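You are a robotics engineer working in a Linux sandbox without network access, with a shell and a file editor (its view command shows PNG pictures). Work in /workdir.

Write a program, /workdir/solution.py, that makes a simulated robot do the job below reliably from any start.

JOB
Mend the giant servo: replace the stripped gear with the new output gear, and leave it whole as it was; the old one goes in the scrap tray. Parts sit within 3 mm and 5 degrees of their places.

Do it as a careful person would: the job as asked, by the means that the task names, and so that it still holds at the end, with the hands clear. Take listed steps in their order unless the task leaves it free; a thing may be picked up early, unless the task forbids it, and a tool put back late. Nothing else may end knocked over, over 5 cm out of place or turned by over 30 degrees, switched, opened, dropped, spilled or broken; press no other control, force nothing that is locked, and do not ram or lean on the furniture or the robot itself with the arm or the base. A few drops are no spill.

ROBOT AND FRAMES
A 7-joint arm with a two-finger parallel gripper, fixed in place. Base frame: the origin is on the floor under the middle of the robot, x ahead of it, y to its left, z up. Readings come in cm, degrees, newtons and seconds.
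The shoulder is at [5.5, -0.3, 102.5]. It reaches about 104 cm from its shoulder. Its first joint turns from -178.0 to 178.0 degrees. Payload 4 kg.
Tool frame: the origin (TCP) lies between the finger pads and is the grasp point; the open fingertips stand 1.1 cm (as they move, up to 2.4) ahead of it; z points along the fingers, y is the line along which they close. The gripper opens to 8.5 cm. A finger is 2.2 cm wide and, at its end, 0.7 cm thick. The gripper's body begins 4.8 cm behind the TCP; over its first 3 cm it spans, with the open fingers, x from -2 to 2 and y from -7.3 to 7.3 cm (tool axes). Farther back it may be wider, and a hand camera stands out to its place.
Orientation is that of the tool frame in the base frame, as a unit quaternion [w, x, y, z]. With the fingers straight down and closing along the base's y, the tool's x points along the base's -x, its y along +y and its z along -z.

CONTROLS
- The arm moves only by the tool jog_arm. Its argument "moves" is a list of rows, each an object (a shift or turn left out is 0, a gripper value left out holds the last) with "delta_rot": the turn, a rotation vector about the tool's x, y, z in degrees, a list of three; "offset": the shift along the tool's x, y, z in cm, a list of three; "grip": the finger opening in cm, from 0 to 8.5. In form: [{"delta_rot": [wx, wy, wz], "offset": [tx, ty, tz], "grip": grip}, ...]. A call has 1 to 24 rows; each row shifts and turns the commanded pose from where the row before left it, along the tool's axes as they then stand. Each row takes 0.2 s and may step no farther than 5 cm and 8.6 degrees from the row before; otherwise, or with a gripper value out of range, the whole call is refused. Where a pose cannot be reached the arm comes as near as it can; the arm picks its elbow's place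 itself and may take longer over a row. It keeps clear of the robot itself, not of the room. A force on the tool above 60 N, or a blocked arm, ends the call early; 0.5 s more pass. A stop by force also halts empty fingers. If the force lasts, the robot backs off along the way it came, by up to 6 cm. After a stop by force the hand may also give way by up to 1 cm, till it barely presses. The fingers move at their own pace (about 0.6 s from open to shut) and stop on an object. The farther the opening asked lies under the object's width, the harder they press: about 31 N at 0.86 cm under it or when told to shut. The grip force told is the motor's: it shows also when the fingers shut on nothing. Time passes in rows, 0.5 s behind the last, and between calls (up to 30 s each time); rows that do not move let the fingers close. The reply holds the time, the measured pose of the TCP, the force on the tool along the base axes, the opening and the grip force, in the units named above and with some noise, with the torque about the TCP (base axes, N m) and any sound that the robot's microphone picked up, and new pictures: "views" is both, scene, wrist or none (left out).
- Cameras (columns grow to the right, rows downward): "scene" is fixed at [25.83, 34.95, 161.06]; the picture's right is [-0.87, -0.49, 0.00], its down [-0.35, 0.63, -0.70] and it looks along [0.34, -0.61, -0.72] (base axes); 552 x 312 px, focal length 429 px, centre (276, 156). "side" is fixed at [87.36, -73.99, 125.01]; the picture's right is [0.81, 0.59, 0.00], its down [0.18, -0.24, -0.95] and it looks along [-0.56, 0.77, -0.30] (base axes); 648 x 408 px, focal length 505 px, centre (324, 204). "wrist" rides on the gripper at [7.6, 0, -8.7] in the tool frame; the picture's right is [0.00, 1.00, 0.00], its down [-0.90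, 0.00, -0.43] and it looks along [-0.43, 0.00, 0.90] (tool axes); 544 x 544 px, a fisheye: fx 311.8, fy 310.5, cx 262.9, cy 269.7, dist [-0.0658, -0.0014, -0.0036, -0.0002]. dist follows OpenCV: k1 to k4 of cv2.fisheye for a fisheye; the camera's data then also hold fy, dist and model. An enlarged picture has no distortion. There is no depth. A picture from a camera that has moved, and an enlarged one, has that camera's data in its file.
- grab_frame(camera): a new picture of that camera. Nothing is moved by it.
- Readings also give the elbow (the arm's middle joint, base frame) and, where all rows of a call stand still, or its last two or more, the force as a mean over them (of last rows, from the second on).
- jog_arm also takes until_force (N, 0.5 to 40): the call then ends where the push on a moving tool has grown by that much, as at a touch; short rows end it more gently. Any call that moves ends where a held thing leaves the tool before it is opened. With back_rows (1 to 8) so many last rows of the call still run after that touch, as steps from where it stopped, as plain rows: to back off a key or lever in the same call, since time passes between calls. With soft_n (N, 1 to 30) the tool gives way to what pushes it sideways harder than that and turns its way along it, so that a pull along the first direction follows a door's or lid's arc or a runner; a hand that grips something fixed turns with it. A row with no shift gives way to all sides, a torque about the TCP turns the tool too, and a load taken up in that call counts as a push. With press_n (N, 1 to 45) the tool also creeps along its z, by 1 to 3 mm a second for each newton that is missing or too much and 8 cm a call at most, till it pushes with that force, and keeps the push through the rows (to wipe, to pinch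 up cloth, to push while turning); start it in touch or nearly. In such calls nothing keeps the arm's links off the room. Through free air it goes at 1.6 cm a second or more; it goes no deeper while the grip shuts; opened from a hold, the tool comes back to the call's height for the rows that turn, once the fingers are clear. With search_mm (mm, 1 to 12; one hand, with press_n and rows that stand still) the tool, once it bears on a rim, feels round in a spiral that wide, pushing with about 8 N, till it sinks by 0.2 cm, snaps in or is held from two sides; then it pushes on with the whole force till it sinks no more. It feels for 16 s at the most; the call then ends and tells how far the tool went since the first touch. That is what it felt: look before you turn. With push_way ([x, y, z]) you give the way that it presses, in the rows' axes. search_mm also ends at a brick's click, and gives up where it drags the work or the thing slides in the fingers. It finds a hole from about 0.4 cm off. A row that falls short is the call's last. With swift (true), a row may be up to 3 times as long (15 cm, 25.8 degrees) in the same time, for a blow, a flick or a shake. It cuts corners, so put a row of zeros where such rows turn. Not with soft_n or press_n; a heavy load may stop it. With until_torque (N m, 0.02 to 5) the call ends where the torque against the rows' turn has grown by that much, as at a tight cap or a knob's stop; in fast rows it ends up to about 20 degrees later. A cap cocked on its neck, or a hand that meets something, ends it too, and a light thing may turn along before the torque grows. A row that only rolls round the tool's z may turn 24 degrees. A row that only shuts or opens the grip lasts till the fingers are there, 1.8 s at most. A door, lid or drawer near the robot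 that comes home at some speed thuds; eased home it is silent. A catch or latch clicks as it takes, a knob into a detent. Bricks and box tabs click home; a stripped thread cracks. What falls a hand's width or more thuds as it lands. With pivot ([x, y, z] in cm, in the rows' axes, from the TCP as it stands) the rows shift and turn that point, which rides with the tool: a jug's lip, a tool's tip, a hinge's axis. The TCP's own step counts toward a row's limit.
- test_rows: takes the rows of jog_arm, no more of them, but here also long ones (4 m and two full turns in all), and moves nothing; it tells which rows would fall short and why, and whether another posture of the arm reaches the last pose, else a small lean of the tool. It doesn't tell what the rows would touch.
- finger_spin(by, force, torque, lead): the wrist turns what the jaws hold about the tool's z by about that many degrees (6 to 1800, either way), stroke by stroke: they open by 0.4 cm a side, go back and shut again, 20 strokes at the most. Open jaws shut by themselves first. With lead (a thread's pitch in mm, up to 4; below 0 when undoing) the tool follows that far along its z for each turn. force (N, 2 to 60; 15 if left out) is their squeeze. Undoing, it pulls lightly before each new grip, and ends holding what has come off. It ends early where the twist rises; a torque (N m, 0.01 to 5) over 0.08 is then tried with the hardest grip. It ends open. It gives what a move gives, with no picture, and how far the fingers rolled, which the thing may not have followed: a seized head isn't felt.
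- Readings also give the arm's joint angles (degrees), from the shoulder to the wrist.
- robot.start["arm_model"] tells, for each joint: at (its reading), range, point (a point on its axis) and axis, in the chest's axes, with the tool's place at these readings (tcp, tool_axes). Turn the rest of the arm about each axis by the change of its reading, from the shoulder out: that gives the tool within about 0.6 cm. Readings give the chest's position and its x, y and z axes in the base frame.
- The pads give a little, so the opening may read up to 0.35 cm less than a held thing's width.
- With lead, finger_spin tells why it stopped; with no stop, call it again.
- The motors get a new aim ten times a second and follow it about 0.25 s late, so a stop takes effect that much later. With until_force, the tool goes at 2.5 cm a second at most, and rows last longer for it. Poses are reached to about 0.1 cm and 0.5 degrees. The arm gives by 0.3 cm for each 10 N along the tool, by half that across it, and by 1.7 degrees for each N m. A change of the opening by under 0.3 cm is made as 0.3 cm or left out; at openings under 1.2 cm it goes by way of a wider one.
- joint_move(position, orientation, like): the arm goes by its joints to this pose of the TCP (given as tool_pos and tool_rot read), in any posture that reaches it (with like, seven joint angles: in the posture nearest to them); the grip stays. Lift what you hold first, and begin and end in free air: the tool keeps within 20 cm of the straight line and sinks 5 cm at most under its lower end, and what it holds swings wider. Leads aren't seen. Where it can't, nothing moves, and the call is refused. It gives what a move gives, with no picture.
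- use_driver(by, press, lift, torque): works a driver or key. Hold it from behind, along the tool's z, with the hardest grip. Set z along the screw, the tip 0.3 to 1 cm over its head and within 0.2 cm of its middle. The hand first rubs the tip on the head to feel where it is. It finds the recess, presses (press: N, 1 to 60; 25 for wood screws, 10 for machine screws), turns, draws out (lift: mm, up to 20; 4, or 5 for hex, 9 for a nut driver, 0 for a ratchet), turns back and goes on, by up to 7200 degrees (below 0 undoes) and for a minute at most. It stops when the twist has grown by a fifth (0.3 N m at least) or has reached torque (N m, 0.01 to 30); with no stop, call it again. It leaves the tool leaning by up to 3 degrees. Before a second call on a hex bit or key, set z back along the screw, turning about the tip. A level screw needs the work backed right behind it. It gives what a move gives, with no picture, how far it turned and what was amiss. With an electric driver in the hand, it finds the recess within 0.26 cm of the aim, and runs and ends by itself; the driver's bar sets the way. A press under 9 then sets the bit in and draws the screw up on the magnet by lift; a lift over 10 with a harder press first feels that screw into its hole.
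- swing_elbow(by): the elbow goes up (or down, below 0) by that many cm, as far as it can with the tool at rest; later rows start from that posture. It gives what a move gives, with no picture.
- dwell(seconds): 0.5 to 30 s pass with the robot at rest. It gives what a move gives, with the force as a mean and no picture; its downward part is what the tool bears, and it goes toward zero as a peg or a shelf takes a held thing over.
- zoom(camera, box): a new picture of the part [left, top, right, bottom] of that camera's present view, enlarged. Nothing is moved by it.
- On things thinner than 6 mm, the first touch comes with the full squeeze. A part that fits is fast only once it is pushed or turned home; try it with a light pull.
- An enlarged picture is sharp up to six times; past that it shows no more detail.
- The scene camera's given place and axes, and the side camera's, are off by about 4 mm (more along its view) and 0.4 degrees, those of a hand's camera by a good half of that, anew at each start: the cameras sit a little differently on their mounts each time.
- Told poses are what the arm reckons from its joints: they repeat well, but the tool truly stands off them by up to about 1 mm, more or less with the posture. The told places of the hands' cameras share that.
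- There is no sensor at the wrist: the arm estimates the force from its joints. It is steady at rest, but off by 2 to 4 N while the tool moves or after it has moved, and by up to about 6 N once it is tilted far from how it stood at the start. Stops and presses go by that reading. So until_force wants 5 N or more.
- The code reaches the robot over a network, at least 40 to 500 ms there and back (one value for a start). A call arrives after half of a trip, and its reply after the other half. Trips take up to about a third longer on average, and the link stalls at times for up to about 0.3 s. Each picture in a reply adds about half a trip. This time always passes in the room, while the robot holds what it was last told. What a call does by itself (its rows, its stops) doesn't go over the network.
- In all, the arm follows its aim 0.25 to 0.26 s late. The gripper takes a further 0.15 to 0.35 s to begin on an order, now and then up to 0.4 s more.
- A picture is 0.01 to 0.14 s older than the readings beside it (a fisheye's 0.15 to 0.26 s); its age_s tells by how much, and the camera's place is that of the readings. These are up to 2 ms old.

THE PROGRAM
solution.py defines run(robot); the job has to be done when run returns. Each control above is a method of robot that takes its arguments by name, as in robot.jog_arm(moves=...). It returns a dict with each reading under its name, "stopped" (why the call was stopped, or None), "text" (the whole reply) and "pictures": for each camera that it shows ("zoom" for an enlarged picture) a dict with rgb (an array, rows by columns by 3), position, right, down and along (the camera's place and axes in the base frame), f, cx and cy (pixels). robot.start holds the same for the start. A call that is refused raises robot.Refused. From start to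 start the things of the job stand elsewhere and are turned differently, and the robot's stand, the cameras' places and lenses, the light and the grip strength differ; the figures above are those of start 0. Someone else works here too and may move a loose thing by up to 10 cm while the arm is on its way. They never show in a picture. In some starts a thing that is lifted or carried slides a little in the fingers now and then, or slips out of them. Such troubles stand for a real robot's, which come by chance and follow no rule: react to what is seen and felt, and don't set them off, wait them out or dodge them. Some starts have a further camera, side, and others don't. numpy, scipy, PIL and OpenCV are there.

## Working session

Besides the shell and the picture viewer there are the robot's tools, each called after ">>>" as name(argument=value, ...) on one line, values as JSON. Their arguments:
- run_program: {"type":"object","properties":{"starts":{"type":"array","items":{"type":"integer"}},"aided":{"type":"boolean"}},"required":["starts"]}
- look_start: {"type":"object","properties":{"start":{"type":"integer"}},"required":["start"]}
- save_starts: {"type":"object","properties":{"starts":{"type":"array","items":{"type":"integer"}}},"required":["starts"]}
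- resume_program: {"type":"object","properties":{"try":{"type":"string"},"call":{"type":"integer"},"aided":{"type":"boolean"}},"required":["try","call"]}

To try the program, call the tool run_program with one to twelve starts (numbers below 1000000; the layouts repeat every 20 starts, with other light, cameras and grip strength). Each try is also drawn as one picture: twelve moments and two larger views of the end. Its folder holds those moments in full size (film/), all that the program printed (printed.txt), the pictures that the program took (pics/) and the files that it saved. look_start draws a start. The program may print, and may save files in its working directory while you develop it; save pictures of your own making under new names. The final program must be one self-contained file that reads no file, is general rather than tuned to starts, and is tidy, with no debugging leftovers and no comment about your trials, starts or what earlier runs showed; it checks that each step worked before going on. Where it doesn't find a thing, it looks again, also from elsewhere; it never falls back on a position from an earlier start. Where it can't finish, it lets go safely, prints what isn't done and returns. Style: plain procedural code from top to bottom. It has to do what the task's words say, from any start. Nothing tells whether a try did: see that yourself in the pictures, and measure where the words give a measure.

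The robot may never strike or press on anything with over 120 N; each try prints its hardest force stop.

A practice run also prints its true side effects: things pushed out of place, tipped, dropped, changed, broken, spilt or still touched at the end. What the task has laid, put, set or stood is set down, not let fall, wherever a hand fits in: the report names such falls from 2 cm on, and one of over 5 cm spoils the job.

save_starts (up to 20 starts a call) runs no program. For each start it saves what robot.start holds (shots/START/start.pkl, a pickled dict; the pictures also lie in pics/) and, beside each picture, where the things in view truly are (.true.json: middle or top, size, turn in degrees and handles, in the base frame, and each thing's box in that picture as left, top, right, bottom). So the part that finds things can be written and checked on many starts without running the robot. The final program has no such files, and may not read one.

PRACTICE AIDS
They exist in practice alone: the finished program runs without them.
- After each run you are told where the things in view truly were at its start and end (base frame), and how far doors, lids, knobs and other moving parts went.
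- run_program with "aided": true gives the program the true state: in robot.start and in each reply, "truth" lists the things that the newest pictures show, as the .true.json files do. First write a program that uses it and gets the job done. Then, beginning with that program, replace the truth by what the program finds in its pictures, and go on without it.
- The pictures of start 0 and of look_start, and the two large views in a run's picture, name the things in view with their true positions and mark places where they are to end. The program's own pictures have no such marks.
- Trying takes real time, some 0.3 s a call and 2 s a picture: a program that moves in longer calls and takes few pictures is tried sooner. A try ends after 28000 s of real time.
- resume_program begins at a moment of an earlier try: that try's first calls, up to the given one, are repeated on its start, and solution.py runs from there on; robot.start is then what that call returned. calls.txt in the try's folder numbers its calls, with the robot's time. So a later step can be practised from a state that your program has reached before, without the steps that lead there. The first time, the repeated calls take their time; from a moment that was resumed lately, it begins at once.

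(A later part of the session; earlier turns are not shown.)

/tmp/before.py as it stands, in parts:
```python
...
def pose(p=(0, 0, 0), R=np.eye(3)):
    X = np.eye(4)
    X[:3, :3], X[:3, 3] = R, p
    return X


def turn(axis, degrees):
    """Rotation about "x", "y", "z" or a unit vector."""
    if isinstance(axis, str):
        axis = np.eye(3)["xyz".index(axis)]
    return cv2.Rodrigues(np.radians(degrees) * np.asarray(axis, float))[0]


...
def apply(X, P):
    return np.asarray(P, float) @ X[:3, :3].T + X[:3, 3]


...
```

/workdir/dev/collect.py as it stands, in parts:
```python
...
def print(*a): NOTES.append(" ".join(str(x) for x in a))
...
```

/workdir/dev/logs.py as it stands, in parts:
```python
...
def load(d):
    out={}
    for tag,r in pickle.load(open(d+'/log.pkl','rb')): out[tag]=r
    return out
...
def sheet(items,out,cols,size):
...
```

>>> run_program(starts=[102,103,104,105,106,107,108,109,110,111])

```text
start 102: the program ran to its end; ended at 483 s after 219 calls; force stops 0; side effects: none; picture: runs/019_start102/film.png
truly, at the start (base frame, cm): output gear middle [52.0, 20.5, 86.7], turned -44.0 degrees; gear cover middle [54.0, 2.5, 92.5], turned -90.0 degrees; output arm middle [54.0, 0.9, 94.7], turned -90.0 degrees; scrap tray top [56.5, -11.0, 86.4], turned -90.0 degrees; vice jaw middle [40.0, -28.0, 93.0], slid to 0.0 (shut 0.0, open 8.0); vice screw bar middle [32.5, -28.0, 90.6], turned to 0.0 degrees (shut 0.0, open -200.0); scrap tray middle [56.5, -11.0, 87.0], turned -90.0 degrees; flux brush middle [68.8, -11.5, 86.4], turned 90.0 degrees; soldering iron middle [77.7, -21.0, 90.3], turned -90.0 degrees
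truly, at the end (base frame, cm): output gear middle [54.0, 0.9, 93.0], turned -123.0 degrees; gear cover middle [54.0, 2.5, 92.5], turned -90.0 degrees; output arm middle [53.9, 9.7, 86.6], turned -154.0 degrees; stripped gear middle [56.4, -10.9, 87.1], turned -64.0 degrees; scrap tray top [56.5, -11.0, 86.4], turned -90.0 degrees; spare part peg middle [56.5, 15.0, 87.2], turned -90.0 degrees; bench scale tare button middle [68.9, -2.0, 87.9], slid to -0.0 (shut 0.0, open 0.2); servo horn middle [71.9, 23.8, 90.1], turned to 20.0 degrees (shut -62.0, open 62.0); test servo lead middle [71.4, 16.8, 86.1]; black test servo middle [71.5, 25.0, 87.9], turned -90.0 degrees; scrap tray middle [56.5, -11.0, 87.0], turned -90.0 degrees; bench scale middle [77.5, 3.5, 86.9], turned -90.0 degrees; test servo plug middle [78.3, 17.5, 86.1], turned -37.0 degrees; flux brush middle [68.8, -11.5, 86.4], turned 90.0 degrees; tester knob middle [82.3, 24.8, 89.4], turned to -0.0 degrees (shut -120.0, open 120.0); green splitter board middle [75.0, -11.0, 86.7], turned -90.0 degrees
truly, parts that move: vice jaw slides from 0 (shut) to 80 (open) mm: 0 at the start, 0 to 0 on the way, 0 at the end; vice screw bar turns from 0 (shut) to -200 (open) degrees: 0 at the start, 0 to 0 on the way, 0 at the end; bench scale tare button slides from 0 (shut) to 2 (open) mm: -0 at the start, -0 to -0 on the way, -0 at the end; servo horn turns from -62 (shut) to 62 (open) degrees: 20 at the start, 20 to 20 on the way, 20 at the end; aileron trim knob turns from -90 (shut) to 90 (open) degrees: -0 at the start, -0 to -0 on the way, -0 at the end; tester knob turns from -120 (shut) to 120 (open) degrees: -0 at the start, -0 to -0 on the way, -0 at the end; tester switch turns from -12 (shut) to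 12 (open) degrees: -12 at the start, -12 to -12 on the way, -12 at the end; aileron stick turns from 0 (shut) to 25 (open) degrees: 0 at the start, 0 to 0 on the way, 0 at the end
Stopped, because the arm did not go home. Not done: put the arm back, see that the stripped gear is still in the tray.

start 103: the program ran to its end; ended at 341 s after 177 calls; force stops 0; side effects: none; picture: runs/019_start103/film.png
truly, at the start (base frame, cm): output gear middle [49.6, -1.2, 86.7], turned -110.0 degrees; gear cover middle [54.0, -12.5, 92.5], turned -90.0 degrees; output arm middle [54.0, -14.1, 94.7], turned -90.0 degrees; scrap tray top [56.5, -26.0, 86.4], turned -90.0 degrees; spare part peg middle [56.5, 0.0, 87.2], turned -90.0 degrees; servo horn middle [71.9, 8.8, 90.1], turned to 20.0 degrees (shut -62.0, open 62.0); aileron trim knob middle [73.2, 24.5, 91.0], turned to -0.0 degrees (shut -90.0, open 90.0); black test servo middle [71.5, 10.0, 87.9], turned -90.0 degrees; transmitter switch middle [72.9, 35.5, 90.5], turned to -12.0 degrees (shut -12.0, open 12.0); test servo lead middle [71.4, 1.8, 86.1]; aileron stick middle [79.2, 25.4, 92.5], turned to 0.0 degrees (shut 0.0, open 25.0); radio transmitter middle [78.6, 30.0, 88.5], turned -90.0 degrees; flap lever middle [77.9, 34.6, 92.2], turned to -25.0 degrees (shut -25.0, open 25.0)
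truly, at the end (base frame, cm): output gear middle [54.0, -14.1, 93.0], turned -173.0 degrees; gear cover middle [54.0, -12.5, 92.5], turned -90.0 degrees; output arm middle [54.0, -14.1, 94.7], turned -91.0 degrees; stripped gear middle [56.7, -26.0, 87.1], turned -73.0 degrees; scrap tray top [56.5, -26.0, 86.4], turned -90.0 degrees; scrap tray middle [56.5, -26.0, 87.0], turned -90.0 degrees; flux brush middle [68.8, -26.5, 86.4], turned 90.0 degrees; bench scale tare button middle [68.9, -17.0, 87.9], slid to -0.0 (shut 0.0, open 0.2); soldering iron middle [77.7, -36.0, 90.3], turned -90.0 degrees; green splitter board middle [75.0, -26.0, 86.7], turned -90.0 degrees; vice jaw middle [39.9, -43.0, 93.0], slid to 0.0 (shut 0.0, open 8.0); iron stand middle [77.5, -36.0, 88.6], turned -90.0 degrees; bench scale middle [77.5, -11.5, 86.9], turned -90.0 degrees; spare part peg middle [56.5, 0.0, 87.2], turned -90.0 degrees; solder reel middle [74.5, -44.8, 87.2], turned -70.0 degrees; flux jar lid middle [84.5, -25.2, 88.4], turned -90.0 degrees
truly, parts that move: servo horn turns from -62 (shut) to 62 (open) degrees: 20 at the start, 20 to 20 on the way, 20 at the end; aileron trim knob turns from -90 (shut) to 90 (open) degrees: -0 at the start, -0 to -0 on the way, -0 at the end; transmitter switch turns from -12 (shut) to 12 (open) degrees: -12 at the start, -12 to -12 on the way, -12 at the end; aileron stick turns from 0 (shut) to 25 (open) degrees: 0 at the start, 0 to 0 on the way, 0 at the end; flap lever turns from -25 (shut) to 25 (open) degrees: -25 at the start, -25 to -25 on the way, -25 at the end; bench scale tare button slides from 0 (shut) to 2 (open) mm: -0 at the start, -0 to -0 on the way, -0 at the end; tester knob turns from -120 (shut)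 to 120 (open) degrees: -0 at the start, -0 to -0 on the way, -0 at the end; vice jaw slides from 0 (shut) to 80 (open) mm: 0 at the start, 0 to 0 on the way, 0 at the end
The servo is mended and closed, and the stripped gear is in the scrap tray.

start 104: the program ran to its end; ended at 417 s after 190 calls; force stops 0; side effects: none; picture: runs/019_start104/film.png
truly, at the start (base frame, cm): output gear middle [55.1, 7.4, 87.0], turned 123.0 degrees; gear cover middle [64.0, 2.5, 92.5], turned -90.0 degrees; output arm middle [64.0, 0.9, 94.7], turned -90.0 degrees; scrap tray top [66.5, -11.0, 86.4], turned -90.0 degrees
truly, at the end (base frame, cm): output gear middle [64.0, 0.9, 93.0], turned -133.0 degrees; gear cover middle [64.0, 2.5, 92.5], turned -90.0 degrees; output arm middle [64.0, 0.9, 94.7], turned -90.0 degrees; stripped gear middle [66.6, -11.2, 87.1], turned -123.0 degrees; scrap tray top [66.5, -11.0, 86.4], turned -90.0 degrees; scrap tray middle [66.5, -11.0, 87.0], turned -90.0 degrees; flux brush middle [78.8, -11.5, 86.4], turned 90.0 degrees; bench scale tare button middle [78.9, -2.0, 87.9], slid to -0.0 (shut 0.0, open 0.2); soldering iron middle [87.7, -21.0, 90.3], turned -90.0 degrees; vice jaw middle [50.0, -28.0, 93.0], slid to 0.0 (shut 0.0, open 8.0); green splitter board middle [85.0, -11.0, 86.7], turned -90.0 degrees; iron stand middle [87.5, -21.0, 88.6], turned -90.0 degrees; bench scale middle [87.5, 3.5, 86.9], turned -90.0 degrees; solder reel middle [84.5, -29.8, 87.2], turned -70.0 degrees; vice screw bar middle [42.5, -28.0, 90.6], turned to 0.0 degrees (shut 0.0, open -200.0); spare part peg middle [66.5, 15.0, 87.2], turned -90.0 degrees
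truly, parts that move: bench scale tare button slides from 0 (shut) to 2 (open) mm: -0 at the start, -0 to -0 on the way, -0 at the end; vice jaw slides from 0 (shut) to 80 (open) mm: 0 at the start, 0 to 0 on the way, 0 at the end; vice screw bar turns from 0 (shut) to -200 (open) degrees: 0 at the start, 0 to 0 on the way, 0 at the end; servo horn turns from -62 (shut) to 62 (open) degrees: 20 at the start, 20 to 20 on the way, 20 at the end; aileron trim knob turns from -90 (shut) to 90 (open) degrees: -0 at the start, -0 to -0 on the way, -0 at the end; tester knob turns from -120 (shut) to 120 (open) degrees: -0 at the start, -0 to -0 on the way, -0 at the end; tester switch turns from -12 (shut) to 12 (open) degrees: -12 at the start, -12 to -12 on the way, -12 at the end; aileron stick turns from 0 (shut) to 25 (open) degrees: 0 at the start, 0 to 0 on the way, 0 at the end
The servo is mended and closed, and the stripped gear is in the scrap tray.

start 105: the program ran to its end; ended at 367 s after 173 calls; force stops 0; side effects: none; picture: runs/019_start105/film.png
truly, at the start (base frame, cm): output gear middle [56.8, 23.0, 86.7], turned -145.0 degrees; gear cover middle [49.0, 2.5, 92.5], turned -90.0 degrees; output arm middle [49.0, 0.9, 94.7], turned -90.0 degrees; scrap tray top [51.5, -11.0, 86.4], turned -90.0 degrees; vice jaw middle [35.0, -28.0, 93.0], slid to 0.0 (shut 0.0, open 8.0); vice screw bar middle [27.5, -28.0, 90.6], turned to 0.0 degrees (shut 0.0, open -200.0); scrap tray middle [51.5, -11.0, 87.0], turned -90.0 degrees; flux brush middle [63.8, -11.5, 86.4], turned 90.0 degrees; soldering iron middle [72.7, -21.0, 90.3], turned -90.0 degrees; bench scale tare button middle [63.9, -2.0, 87.9], slid to -0.0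 (shut 0.0, open 0.2); green splitter board middle [70.0, -11.0, 86.7], turned -90.0 degrees; solder reel middle [69.5, -29.8, 87.2], turned -70.0 degrees; iron stand middle [72.5, -21.0, 88.6], turned -90.0 degrees; spare part peg middle [51.5, 15.0, 87.2], turned -90.0 degrees
truly, at the end (base frame, cm): output gear middle [49.0, 0.9, 93.0], turned -64.0 degrees; gear cover middle [49.0, 2.5, 92.5], turned -90.0 degrees; output arm middle [49.0, 0.9, 94.7], turned -91.0 degrees; stripped gear middle [51.5, -11.2, 87.1], turned -168.0 degrees; scrap tray top [51.5, -11.0, 86.4], turned -90.0 degrees; scrap tray middle [51.5, -11.0, 87.0], turned -90.0 degrees; flux brush middle [63.8, -11.5, 86.4], turned 90.0 degrees; bench scale tare button middle [63.9, -2.0, 87.9], slid to -0.0 (shut 0.0, open 0.2); soldering iron middle [72.7, -21.0, 90.3], turned -90.0 degrees; vice jaw middle [35.0, -28.0, 93.0], slid to 0.0 (shut 0.0, open 8.0); green splitter board middle [70.0, -11.0, 86.7], turned -90.0 degrees; iron stand middle [72.5, -21.0, 88.6], turned -90.0 degrees; bench scale middle [72.5, 3.5, 86.9], turned -90.0 degrees; spare part peg middle [51.5, 15.0, 87.2], turned -90.0 degrees; solder reel middle [69.5, -29.8, 87.2], turned -70.0 degrees; vice screw bar middle [27.5, -28.0, 90.6], turned to 0.0 degrees (shut 0.0, open -200.0)
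truly, parts that move: vice jaw slides from 0 (shut) to 80 (open) mm: 0 at the start, 0 to 0 on the way, 0 at the end; vice screw bar turns from 0 (shut) to -200 (open) degrees: 0 at the start, 0 to 0 on the way, 0 at the end; bench scale tare button slides from 0 (shut) to 2 (open) mm: -0 at the start, -0 to -0 on the way, -0 at the end; servo horn turns from -62 (shut) to 62 (open) degrees: 20 at the start, 20 to 20 on the way, 20 at the end; aileron trim knob turns from -90 (shut) to 90 (open) degrees: -0 at the start, -0 to -0 on the way, -0 at the end; tester knob turns from -120 (shut) to 120 (open) degrees: -0 at the start, -0 to -0 on the way, -0 at the end; aileron stick turns from 0 (shut) to 25 (open) degrees: 0 at the start, 0 to 0 on the way, 0 at the end; flap lever turns from -25 (shut) to 25 (open) degrees: -25 at the start, -25 to -25 on the way, -25 at the end
The servo is mended and closed, and the stripped gear is in the scrap tray.

start 106: the program ran to its end; ended at 379 s after 175 calls; force stops 0; side effects: none; picture: runs/019_start106/film.png
truly, at the start (base frame, cm): output gear middle [64.9, 7.3, 86.7], turned -83.0 degrees; gear cover middle [64.0, -7.5, 92.5], turned -90.0 degrees; output arm middle [64.0, -9.1, 94.7], turned -90.0 degrees; scrap tray top [66.5, -21.0, 86.4], turned -90.0 degrees; vice screw bar middle [42.5, -38.0, 90.6], turned to 0.0 degrees (shut 0.0, open -200.0); vice jaw middle [50.0, -38.0, 93.0], slid to 0.0 (shut 0.0, open 8.0); spare part peg middle [61.1, 9.3, 87.2], turned -93.0 degrees
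truly, at the end (base frame, cm): output gear middle [64.0, -9.1, 93.0], turned -144.0 degrees; gear cover middle [64.0, -7.5, 92.5], turned -90.0 degrees; output arm middle [64.0, -9.1, 94.7], turned -91.0 degrees; stripped gear middle [66.3, -21.0, 87.1], turned -58.0 degrees; scrap tray top [66.5, -21.0, 86.4], turned -90.0 degrees; scrap tray middle [66.5, -21.0, 87.0], turned -90.0 degrees; flux brush middle [78.8, -21.5, 86.4], turned 90.0 degrees; bench scale tare button middle [78.9, -12.0, 87.9], slid to -0.0 (shut 0.0, open 0.2); soldering iron middle [87.7, -31.0, 90.3], turned -90.0 degrees; vice jaw middle [50.0, -38.0, 93.0], slid to 0.0 (shut 0.0, open 8.0); green splitter board middle [85.0, -21.0, 86.7], turned -90.0 degrees; iron stand middle [87.5, -31.0, 88.6], turned -90.0 degrees; bench scale middle [87.5, -6.5, 86.9], turned -90.0 degrees; solder reel middle [84.5, -39.8, 87.2], turned -70.0 degrees; vice screw bar middle [42.5, -38.0, 90.6], turned to 0.0 degrees (shut 0.0, open -200.0); flux jar lid middle [94.5, -20.2, 88.4], turned -90.0 degrees
truly, parts that move: vice screw bar turns from 0 (shut) to -200 (open) degrees: 0 at the start, 0 to 0 on the way, 0 at the end; vice jaw slides from 0 (shut) to 80 (open) mm: 0 at the start, 0 to 0 on the way, 0 at the end; bench scale tare button slides from 0 (shut) to 2 (open) mm: -0 at the start, -0 to -0 on the way, -0 at the end; servo horn turns from -62 (shut) to 62 (open) degrees: 20 at the start, 20 to 20 on the way, 20 at the end; aileron trim knob turns from -90 (shut) to 90 (open) degrees: -0 at the start, -0 to -0 on the way, -0 at the end; tester knob turns from -120 (shut) to 120 (open) degrees: -0 at the start, -0 to -0 on the way, -0 at the end; tester switch turns from -12 (shut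) to 12 (open) degrees: -12 at the start, -12 to -12 on the way, -12 at the end; aileron stick turns from 0 (shut) to 25 (open) degrees: 0 at the start, 0 to 0 on the way, 0 at the end
The servo is mended and closed, and the stripped gear is in the scrap tray.

start 107: the program ran to its end; ended at 531 s after 221 calls; force stops 0; side effects: none; picture: runs/019_start107/film.png
truly, at the start (base frame, cm): output gear middle [47.9, -48.4, 86.9], turned 147.0 degrees; gear cover middle [52.0, -43.5, 92.5], turned 135.0 degrees; output arm middle [50.8, -42.4, 94.7], turned 135.0 degrees; scrap tray top [40.7, -35.7, 86.4], turned 135.0 degrees; soldering iron middle [18.6, -43.6, 90.3], turned 135.0 degrees; solder reel middle [14.6, -35.1, 87.2], turned 155.0 degrees; fume fan switch middle [0.2, -55.3, 99.9], turned to -12.0 degrees (shut -12.0, open 12.0); brass wool middle [8.7, -41.9, 87.8], slid to -0.0 (shut 0.0, open 1.2); soldering iron cord middle [8.5, -38.5, 86.7]; brass wool tin middle [8.7, -41.9, 87.2], turned 135.0 degrees; iron stand middle [18.7, -43.5, 88.6], turned 135.0 degrees; fan rotor middle [3.1, -58.0, 93.4], turned to 0.0 degrees (shut 0.0, open 360.0); green splitter board middle [27.6, -48.8, 86.7], turned 135.0 degrees; fume fan middle [3.0, -58.1, 92.8], turned 135.0 degrees; flux jar lid middle [21.4, -56.1, 88.4], turned 135.0 degrees; flux brush middle [31.6, -44.1, 86.4], turned -45.0 degrees
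truly, at the end (base frame, cm): output gear middle [50.8, -42.3, 93.0], turned 21.0 degrees; gear cover middle [52.0, -43.5, 92.5], turned 135.0 degrees; output arm middle [50.8, -42.4, 94.7], turned 135.0 degrees; stripped gear middle [40.6, -35.6, 87.1], turned 107.0 degrees; scrap tray top [40.7, -35.7, 86.4], turned 135.0 degrees; scrap tray middle [40.7, -35.7, 87.0], turned 135.0 degrees; flux brush middle [31.6, -44.1, 86.4], turned -45.0 degrees; bench scale tare button middle [38.3, -50.8, 87.9], slid to -0.0 (shut 0.0, open 0.2); soldering iron middle [18.6, -43.6, 90.3], turned 135.0 degrees; vice jaw middle [40.3, -12.0, 93.0], slid to 0.0 (shut 0.0, open 8.0); green splitter board middle [27.6, -48.8, 86.7], turned 135.0 degrees; iron stand middle [18.7, -43.5, 88.6], turned 135.0 degrees; bench scale middle [36.1, -60.8, 86.9], turned 135.0 degrees; solder reel middle [14.6, -35.1, 87.2], turned 155.0 degrees; spare part peg middle [59.0, -54.1, 87.2], turned 135.0 degrees; vice screw bar middle [45.6, -6.7, 90.6], turned to 0.0 degrees (shut 0.0, open -200.0)
truly, parts that move: fume fan switch turns from -12 (shut) to 12 (open) degrees: -12 at the start, -12 to -12 on the way, -12 at the end; brass wool slides from 0 (shut) to 12 (open) mm: -0 at the start, -0 to -0 on the way, -0 at the end; fan rotor turns from 0 (shut) to 360 (open) degrees: 0 at the start, 0 to 0 on the way, 0 at the end; bench scale tare button slides from 0 (shut) to 2 (open) mm: -0 at the start, -0 to -0 on the way, -0 at the end; vice jaw slides from 0 (shut) to 80 (open) mm: 0 at the start, 0 to 0 on the way, 0 at the end; vice screw bar turns from 0 (shut) to -200 (open) degrees: 0 at the start, 0 to 0 on the way, 0 at the end; servo horn turns from -62 (shut) to 62 (open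) degrees: 20 at the start, 20 to 20 on the way, 20 at the end
The servo is mended and closed, and the stripped gear is in the scrap tray.

start 108: the program ran to its end; ended at 486 s after 202 calls; force stops 0; side effects: none; picture: runs/019_start108/film.png
truly, at the start (base frame, cm): output gear middle [69.4, 11.0, 86.7], turned 48.0 degrees; gear cover middle [59.0, -2.5, 92.5], turned -90.0 degrees; output arm middle [59.0, -4.1, 94.7], turned -90.0 degrees; scrap tray top [61.5, -16.0, 86.4], turned -90.0 degrees; vice jaw middle [45.0, -33.0, 93.0], slid to 0.0 (shut 0.0, open 8.0); vice screw bar middle [37.5, -33.0, 90.6], turned to 0.0 degrees (shut 0.0, open -200.0); scrap tray middle [61.5, -16.0, 87.0], turned -90.0 degrees
truly, at the end (base frame, cm): output gear middle [59.0, -4.1, 93.0], turned 156.0 degrees; gear cover middle [59.0, -2.5, 92.5], turned -90.0 degrees; output arm middle [59.0, -4.1, 94.7], turned -89.0 degrees; stripped gear middle [61.3, -15.9, 87.1], turned -64.0 degrees; scrap tray top [61.5, -16.0, 86.4], turned -90.0 degrees; scrap tray middle [61.5, -16.0, 87.0], turned -90.0 degrees; flux brush middle [73.8, -16.5, 86.4], turned 90.0 degrees; bench scale tare button middle [73.9, -7.0, 87.9], slid to -0.0 (shut 0.0, open 0.2); soldering iron middle [82.7, -26.0, 90.3], turned -90.0 degrees; vice jaw middle [45.0, -33.0, 93.0], slid to 0.0 (shut 0.0, open 8.0); green splitter board middle [80.0, -16.0, 86.7], turned -90.0 degrees; iron stand middle [82.5, -26.0, 88.6], turned -90.0 degrees; bench scale middle [82.5, -1.5, 86.9], turned -90.0 degrees; solder reel middle [79.5, -34.8, 87.2], turned -70.0 degrees; spare part peg middle [61.5, 10.0, 87.2], turned -90.0 degrees; vice screw bar middle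 [37.5, -33.0, 90.6], turned to 0.0 degrees (shut 0.0, open -200.0)
truly, parts that move: vice jaw slides from 0 (shut) to 80 (open) mm: 0 at the start, 0 to 0 on the way, 0 at the end; vice screw bar turns from 0 (shut) to -200 (open) degrees: 0 at the start, 0 to 0 on the way, 0 at the end; bench scale tare button slides from 0 (shut) to 2 (open) mm: -0 at the start, -0 to -0 on the way, -0 at the end; servo horn turns from -62 (shut) to 62 (open) degrees: 20 at the start, 20 to 20 on the way, 20 at the end; tester knob turns from -120 (shut) to 120 (open) degrees: -0 at the start, -0 to -0 on the way, -0 at the end; tester switch turns from -12 (shut) to 12 (open) degrees: -12 at the start, -12 to -12 on the way, -12 at the end; aileron trim knob turns from -90 (shut) to 90 (open) degrees: -0 at the start, -0 to -0 on the way, -0 at the end; aileron stick turns from 0 (shut) to 25 (open) degrees: 0 at the start, 0 to 0 on the way, 0 at the end
The servo is mended and closed, and the stripped gear is in the scrap tray.

start 109: the program ran to its end; ended at 432 s after 200 calls; force stops 0; side effects: none; picture: runs/019_start109/film.png
truly, at the start (base frame, cm): output gear middle [56.7, -11.2, 87.3], turned 4.0 degrees; gear cover middle [64.0, -12.5, 92.5], turned -90.0 degrees; output arm middle [64.0, -14.1, 94.7], turned -90.0 degrees; scrap tray top [66.5, -26.0, 86.4], turned -90.0 degrees; spare part peg middle [66.5, 0.0, 87.2], turned -90.0 degrees; black test servo middle [81.5, 10.0, 87.9], turned -90.0 degrees; test servo lead middle [81.4, 1.8, 86.1]
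truly, at the end (base frame, cm): output gear middle [64.0, -14.1, 93.0], turned -174.0 degrees; gear cover middle [64.0, -12.5, 92.5], turned -90.0 degrees; output arm middle [64.0, -14.1, 94.7], turned -90.0 degrees; stripped gear middle [66.5, -25.8, 87.1], turned -59.0 degrees; scrap tray top [66.5, -26.0, 86.4], turned -90.0 degrees; scrap tray middle [66.5, -26.0, 87.0], turned -90.0 degrees; flux brush middle [78.8, -26.5, 86.4], turned 90.0 degrees; bench scale tare button middle [78.9, -17.0, 87.9], slid to -0.0 (shut 0.0, open 0.2); soldering iron middle [87.7, -36.0, 90.3], turned -90.0 degrees; vice jaw middle [49.9, -43.0, 93.0], slid to 0.0 (shut 0.0, open 8.0); green splitter board middle [85.0, -26.0, 86.7], turned -90.0 degrees; iron stand middle [87.5, -36.0, 88.6], turned -90.0 degrees; bench scale middle [87.5, -11.5, 86.9], turned -90.0 degrees; spare part peg middle [66.5, 0.0, 87.2], turned -90.0 degrees; solder reel middle [84.5, -44.8, 87.2], turned -70.0 degrees; vice screw bar middle [42.5, -43.0, 90.6], turned to 0.0 degrees (shut 0.0, open -200.0)
truly, parts that move: bench scale tare button slides from 0 (shut) to 2 (open) mm: -0 at the start, -0 to -0 on the way, -0 at the end; vice jaw slides from 0 (shut) to 80 (open) mm: 0 at the start, 0 to 0 on the way, 0 at the end; vice screw bar turns from 0 (shut) to -200 (open) degrees: 0 at the start, 0 to 0 on the way, 0 at the end; servo horn turns from -62 (shut) to 62 (open) degrees: 20 at the start, 20 to 20 on the way, 20 at the end; aileron trim knob turns from -90 (shut) to 90 (open) degrees: -0 at the start, -0 to -0 on the way, -0 at the end; tester knob turns from -120 (shut) to 120 (open) degrees: -0 at the start, -0 to -0 on the way, -0 at the end; tester switch turns from -12 (shut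) to 12 (open) degrees: -12 at the start, -12 to -12 on the way, -12 at the end; aileron stick turns from 0 (shut) to 25 (open) degrees: 0 at the start, 0 to 0 on the way, 0 at the end
The servo is mended and closed, and the stripped gear is in the scrap tray.

start 110: the program ran to its end; ended at 348 s after 180 calls; force stops 0; side effects: none; picture: runs/019_start110/film.png
truly, at the start (base frame, cm): output gear middle [52.0, -6.8, 86.7], turned 2.0 degrees; gear cover middle [59.0, -17.5, 92.5], turned -90.0 degrees; output arm middle [59.0, -19.1, 94.7], turned -90.0 degrees; scrap tray top [61.5, -31.0, 86.4], turned -90.0 degrees; spare part peg middle [61.5, -5.0, 87.2], turned -90.0 degrees; black test servo middle [76.5, 5.0, 87.9], turned -90.0 degrees
truly, at the end (base frame, cm): output gear middle [59.0, -19.1, 93.0], turned -93.0 degrees; gear cover middle [59.0, -17.5, 92.5], turned -90.0 degrees; output arm middle [59.0, -19.1, 94.7], turned -90.0 degrees; stripped gear middle [61.4, -30.8, 87.1], turned -64.0 degrees; scrap tray top [61.5, -31.0, 86.4], turned -90.0 degrees; scrap tray middle [61.5, -31.0, 87.0], turned -90.0 degrees; flux brush middle [73.8, -31.5, 86.4], turned 90.0 degrees; bench scale tare button middle [73.9, -22.0, 87.9], slid to -0.0 (shut 0.0, open 0.2); soldering iron middle [82.7, -41.0, 90.3], turned -90.0 degrees; vice jaw middle [44.9, -48.0, 93.0], slid to 0.0 (shut 0.0, open 8.0); green splitter board middle [80.0, -31.0, 86.7], turned -90.0 degrees; iron stand middle [82.5, -41.0, 88.6], turned -90.0 degrees; bench scale middle [82.5, -16.5, 86.9], turned -90.0 degrees; spare part peg middle [61.5, -5.0, 87.2], turned -90.0 degrees; solder reel middle [79.5, -49.8, 87.2], turned -70.0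 degrees; flux jar lid middle [89.5, -30.2, 88.4], turned -90.0 degrees
truly, parts that move: bench scale tare button slides from 0 (shut) to 2 (open) mm: -0 at the start, -0 to -0 on the way, -0 at the end; vice jaw slides from 0 (shut) to 80 (open) mm: 0 at the start, 0 to 0 on the way, 0 at the end; servo horn turns from -62 (shut) to 62 (open) degrees: 20 at the start, 20 to 20 on the way, 20 at the end; aileron trim knob turns from -90 (shut) to 90 (open) degrees: -0 at the start, -0 to -0 on the way, -0 at the end; tester knob turns from -120 (shut) to 120 (open) degrees: -0 at the start, -0 to -0 on the way, -0 at the end; tester switch turns from -12 (shut) to 12 (open) degrees: -12 at the start, -12 to -12 on the way, -12 at the end; aileron stick turns from 0 (shut) to 25 (open) degrees: 0 at the start, 0 to 0 on the way, 0 at the end
The servo is mended and closed, and the stripped gear is in the scrap tray.

start 111: the program ran to its end; ended at 346 s after 175 calls; force stops 0; side effects: none; picture: runs/019_start111/film.png
truly, at the start (base frame, cm): output gear middle [66.7, 23.6, 86.7], turned -130.0 degrees; gear cover middle [59.0, 2.5, 92.5], turned -90.0 degrees; output arm middle [59.0, 0.9, 94.7], turned -90.0 degrees; scrap tray top [61.5, -11.0, 86.4], turned -90.0 degrees; vice jaw middle [45.0, -28.0, 93.0], slid to 0.0 (shut 0.0, open 8.0); spare part peg middle [61.5, 15.0, 87.2], turned -90.0 degrees; vice screw bar middle [37.5, -28.0, 90.6], turned to 0.0 degrees (shut 0.0, open -200.0); scrap tray middle [61.5, -11.0, 87.0], turned -90.0 degrees
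truly, at the end (base frame, cm): output gear middle [59.0, 0.9, 93.0], turned -84.0 degrees; gear cover middle [59.0, 2.5, 92.5], turned -90.0 degrees; output arm middle [59.0, 0.9, 94.7], turned -90.0 degrees; stripped gear middle [61.6, -11.1, 87.1], turned -114.0 degrees; scrap tray top [61.5, -11.0, 86.4], turned -90.0 degrees; scrap tray middle [61.5, -11.0, 87.0], turned -90.0 degrees; flux brush middle [73.8, -11.5, 86.4], turned 90.0 degrees; bench scale tare button middle [73.9, -2.0, 87.9], slid to -0.0 (shut 0.0, open 0.2); soldering iron middle [82.7, -21.0, 90.3], turned -90.0 degrees; vice jaw middle [45.0, -28.0, 93.0], slid to 0.0 (shut 0.0, open 8.0); green splitter board middle [80.0, -11.0, 86.7], turned -90.0 degrees; iron stand middle [82.5, -21.0, 88.6], turned -90.0 degrees; bench scale middle [82.5, 3.5, 86.9], turned -90.0 degrees; solder reel middle [79.5, -29.8, 87.2], turned -70.0 degrees; spare part peg middle [61.5, 15.0, 87.2], turned -90.0 degrees; vice screw bar middle [37.5, -28.0, 90.6], turned to 0.0 degrees (shut 0.0, open -200.0)
truly, parts that move: vice jaw slides from 0 (shut) to 80 (open) mm: 0 at the start, 0 to 0 on the way, 0 at the end; vice screw bar turns from 0 (shut) to -200 (open) degrees: 0 at the start, 0 to 0 on the way, 0 at the end; bench scale tare button slides from 0 (shut) to 2 (open) mm: -0 at the start, -0 to -0 on the way, -0 at the end; servo horn turns from -62 (shut) to 62 (open) degrees: 20 at the start, 20 to 20 on the way, 20 at the end; aileron trim knob turns from -90 (shut) to 90 (open) degrees: -0 at the start, -0 to -0 on the way, -0 at the end; tester knob turns from -120 (shut) to 120 (open) degrees: -0 at the start, -0 to -0 on the way, -0 at the end; tester switch turns from -12 (shut) to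 12 (open) degrees: -12 at the start, -12 to -12 on the way, -12 at the end; aileron stick turns from 0 (shut) to 25 (open) degrees: 0 at the start, 0 to 0 on the way, 0 at the end
The servo is mended and closed, and the stripped gear is in the scrap tray.
```

```bash
cd /workdir && tail -n +150 runs/019_start102/calls.txt | cut -c1-110 | awk 'NR%1==0' | head -75; ls runs/019_start102/pics | tail -4
```

```text
150 372.0 s zoom
151 374.1 s jog_arm
152 376.3 s jog_arm
153 378.2 s jog_arm
154 379.9 s jog_arm
155 380.1 s zoom
156 382.0 s jog_arm
157 384.2 s jog_arm
158 386.1 s jog_arm
159 387.9 s jog_arm
160 388.1 s zoom
161 390.0 s jog_arm
162 392.2 s jog_arm
163 394.1 s jog_arm
164 395.9 s jog_arm
165 396.1 s zoom
166 397.9 s jog_arm
167 400.3 s jog_arm
168 402.0 s jog_arm
169 403.8 s jog_arm
170 404.0 s zoom
171 405.9 s jog_arm
172 408.3 s jog_arm
173 410.0 s jog_arm
174 411.8 s jog_arm
175 412.0 s zoom
176 413.9 s jog_arm
177 416.2 s jog_arm
178 418.0 s jog_arm
179 419.7 s jog_arm
180 419.9 s zoom
181 421.7 s jog_arm
182 424.1 s jog_arm
183 425.8 s jog_arm
184 427.5 s jog_arm
185 427.8 s zoom
186 429.5 s jog_arm
187 431.8 s jog_arm
188 433.5 s jog_arm
189 435.3 s jog_arm
190 435.5 s zoom
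191 437.3 s jog_arm
192 439.5 s jog_arm
193 441.2 s jog_arm
194 443.1 s jog_arm
195 443.3 s zoom
196 445.1 s jog_arm
197 447.4 s jog_arm
198 449.1 s jog_arm
199 450.8 s jog_arm
200 451.0 s zoom
201 452.8 s jog_arm
202 455.7 s jog_arm
203 457.4 s jog_arm
204 459.1 s jog_arm
205 459.3 s zoom
206 461.2 s jog_arm
207 463.6 s jog_arm
208 465.3 s jog_arm
209 467.1 s jog_arm
210 467.3 s zoom
211 469.1 s jog_arm
212 471.3 s jog_arm
213 473.3 s jog_arm
214 475.0 s jog_arm
215 475.2 s zoom
216 477.0 s jog_arm
217 479.5 s jog_arm
218 481.4 s jog_arm
219 483.3 s jog_arm
245_zoom.json
245_zoom.png
250_zoom.json
250_zoom.png
```

View /workdir/runs/019_start102/film.png

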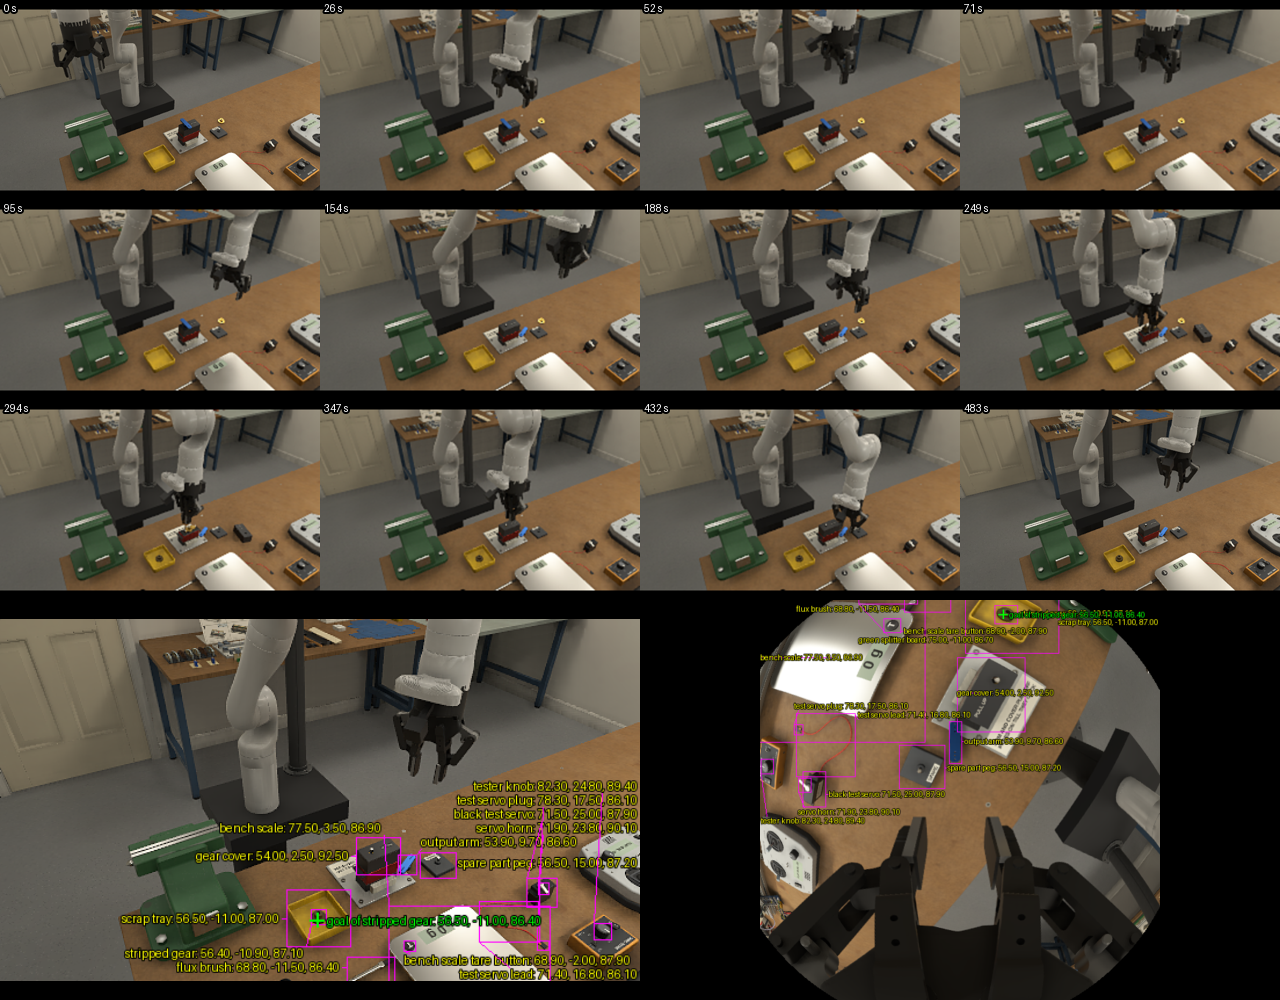

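```bash
cd /workdir && ls runs/019_start102/ && cat > dev/t10.py <<'E'
from lg import *
fs=sorted(glob.glob('/workdir/runs/019_start102/pics/*zoom.json'))[-14:]
S=pose([54,2.5,86],turn('z',-90))
for f in fs:
    j=json.load(open(f)); C=pose(j['position'],np.c_[j['right'],j['down'],j['along']])
    print(f[-13:],np.round(apply(inv(S),C[:3,3]),1),np.round(inv(S)[:3,:3]@C[:3,2],2))
sheet([(f[-13:],cv2.imread(f[:-4]+'png')[:,:,::-1].copy()) for f in (fs[0],fs[3],fs[8])],'/workdir/dev/s.png',3,330)
E
python3 dev/t10.py
```

```text
calls.txt
film
film.png
pics
printed.txt
solution.py
181_zoom.json [-1.8  2.6 16.1] [-0.38 -0.19 -0.9 ]
186_zoom.json [-1.8  2.7 16. ] [-0.38 -0.19 -0.9 ]
192_zoom.json [-2.1  3.  16.1] [-0.36 -0.22 -0.91]
197_zoom.json [-2.2  3.3 16. ] [-0.36 -0.23 -0.9 ]
202_zoom.json [-2.2  3.5 16. ] [-0.36 -0.25 -0.9 ]
208_zoom.json [-2.1  3.4 15.8] [-0.37 -0.24 -0.9 ]
213_zoom.json [-2.1  3.3 15.8] [-0.37 -0.24 -0.9 ]
218_zoom.json [-2.1  3.3 15.9] [-0.37 -0.23 -0.9 ]
224_zoom.json [-2.1  3.3 15.9] [-0.37 -0.24 -0.9 ]
229_zoom.json [-2.1  3.2 16. ] [-0.37 -0.23 -0.9 ]
234_zoom.json [-2.   3.1 15.9] [-0.37 -0.23 -0.9 ]
240_zoom.json [-1.9  3.  15.9] [-0.38 -0.22 -0.9 ]
245_zoom.json [-1.9  3.  16. ] [-0.38 -0.21 -0.9 ]
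250_zoom.json [-1.9  3.  16. ] [-0.38 -0.21 -0.9 ]
```

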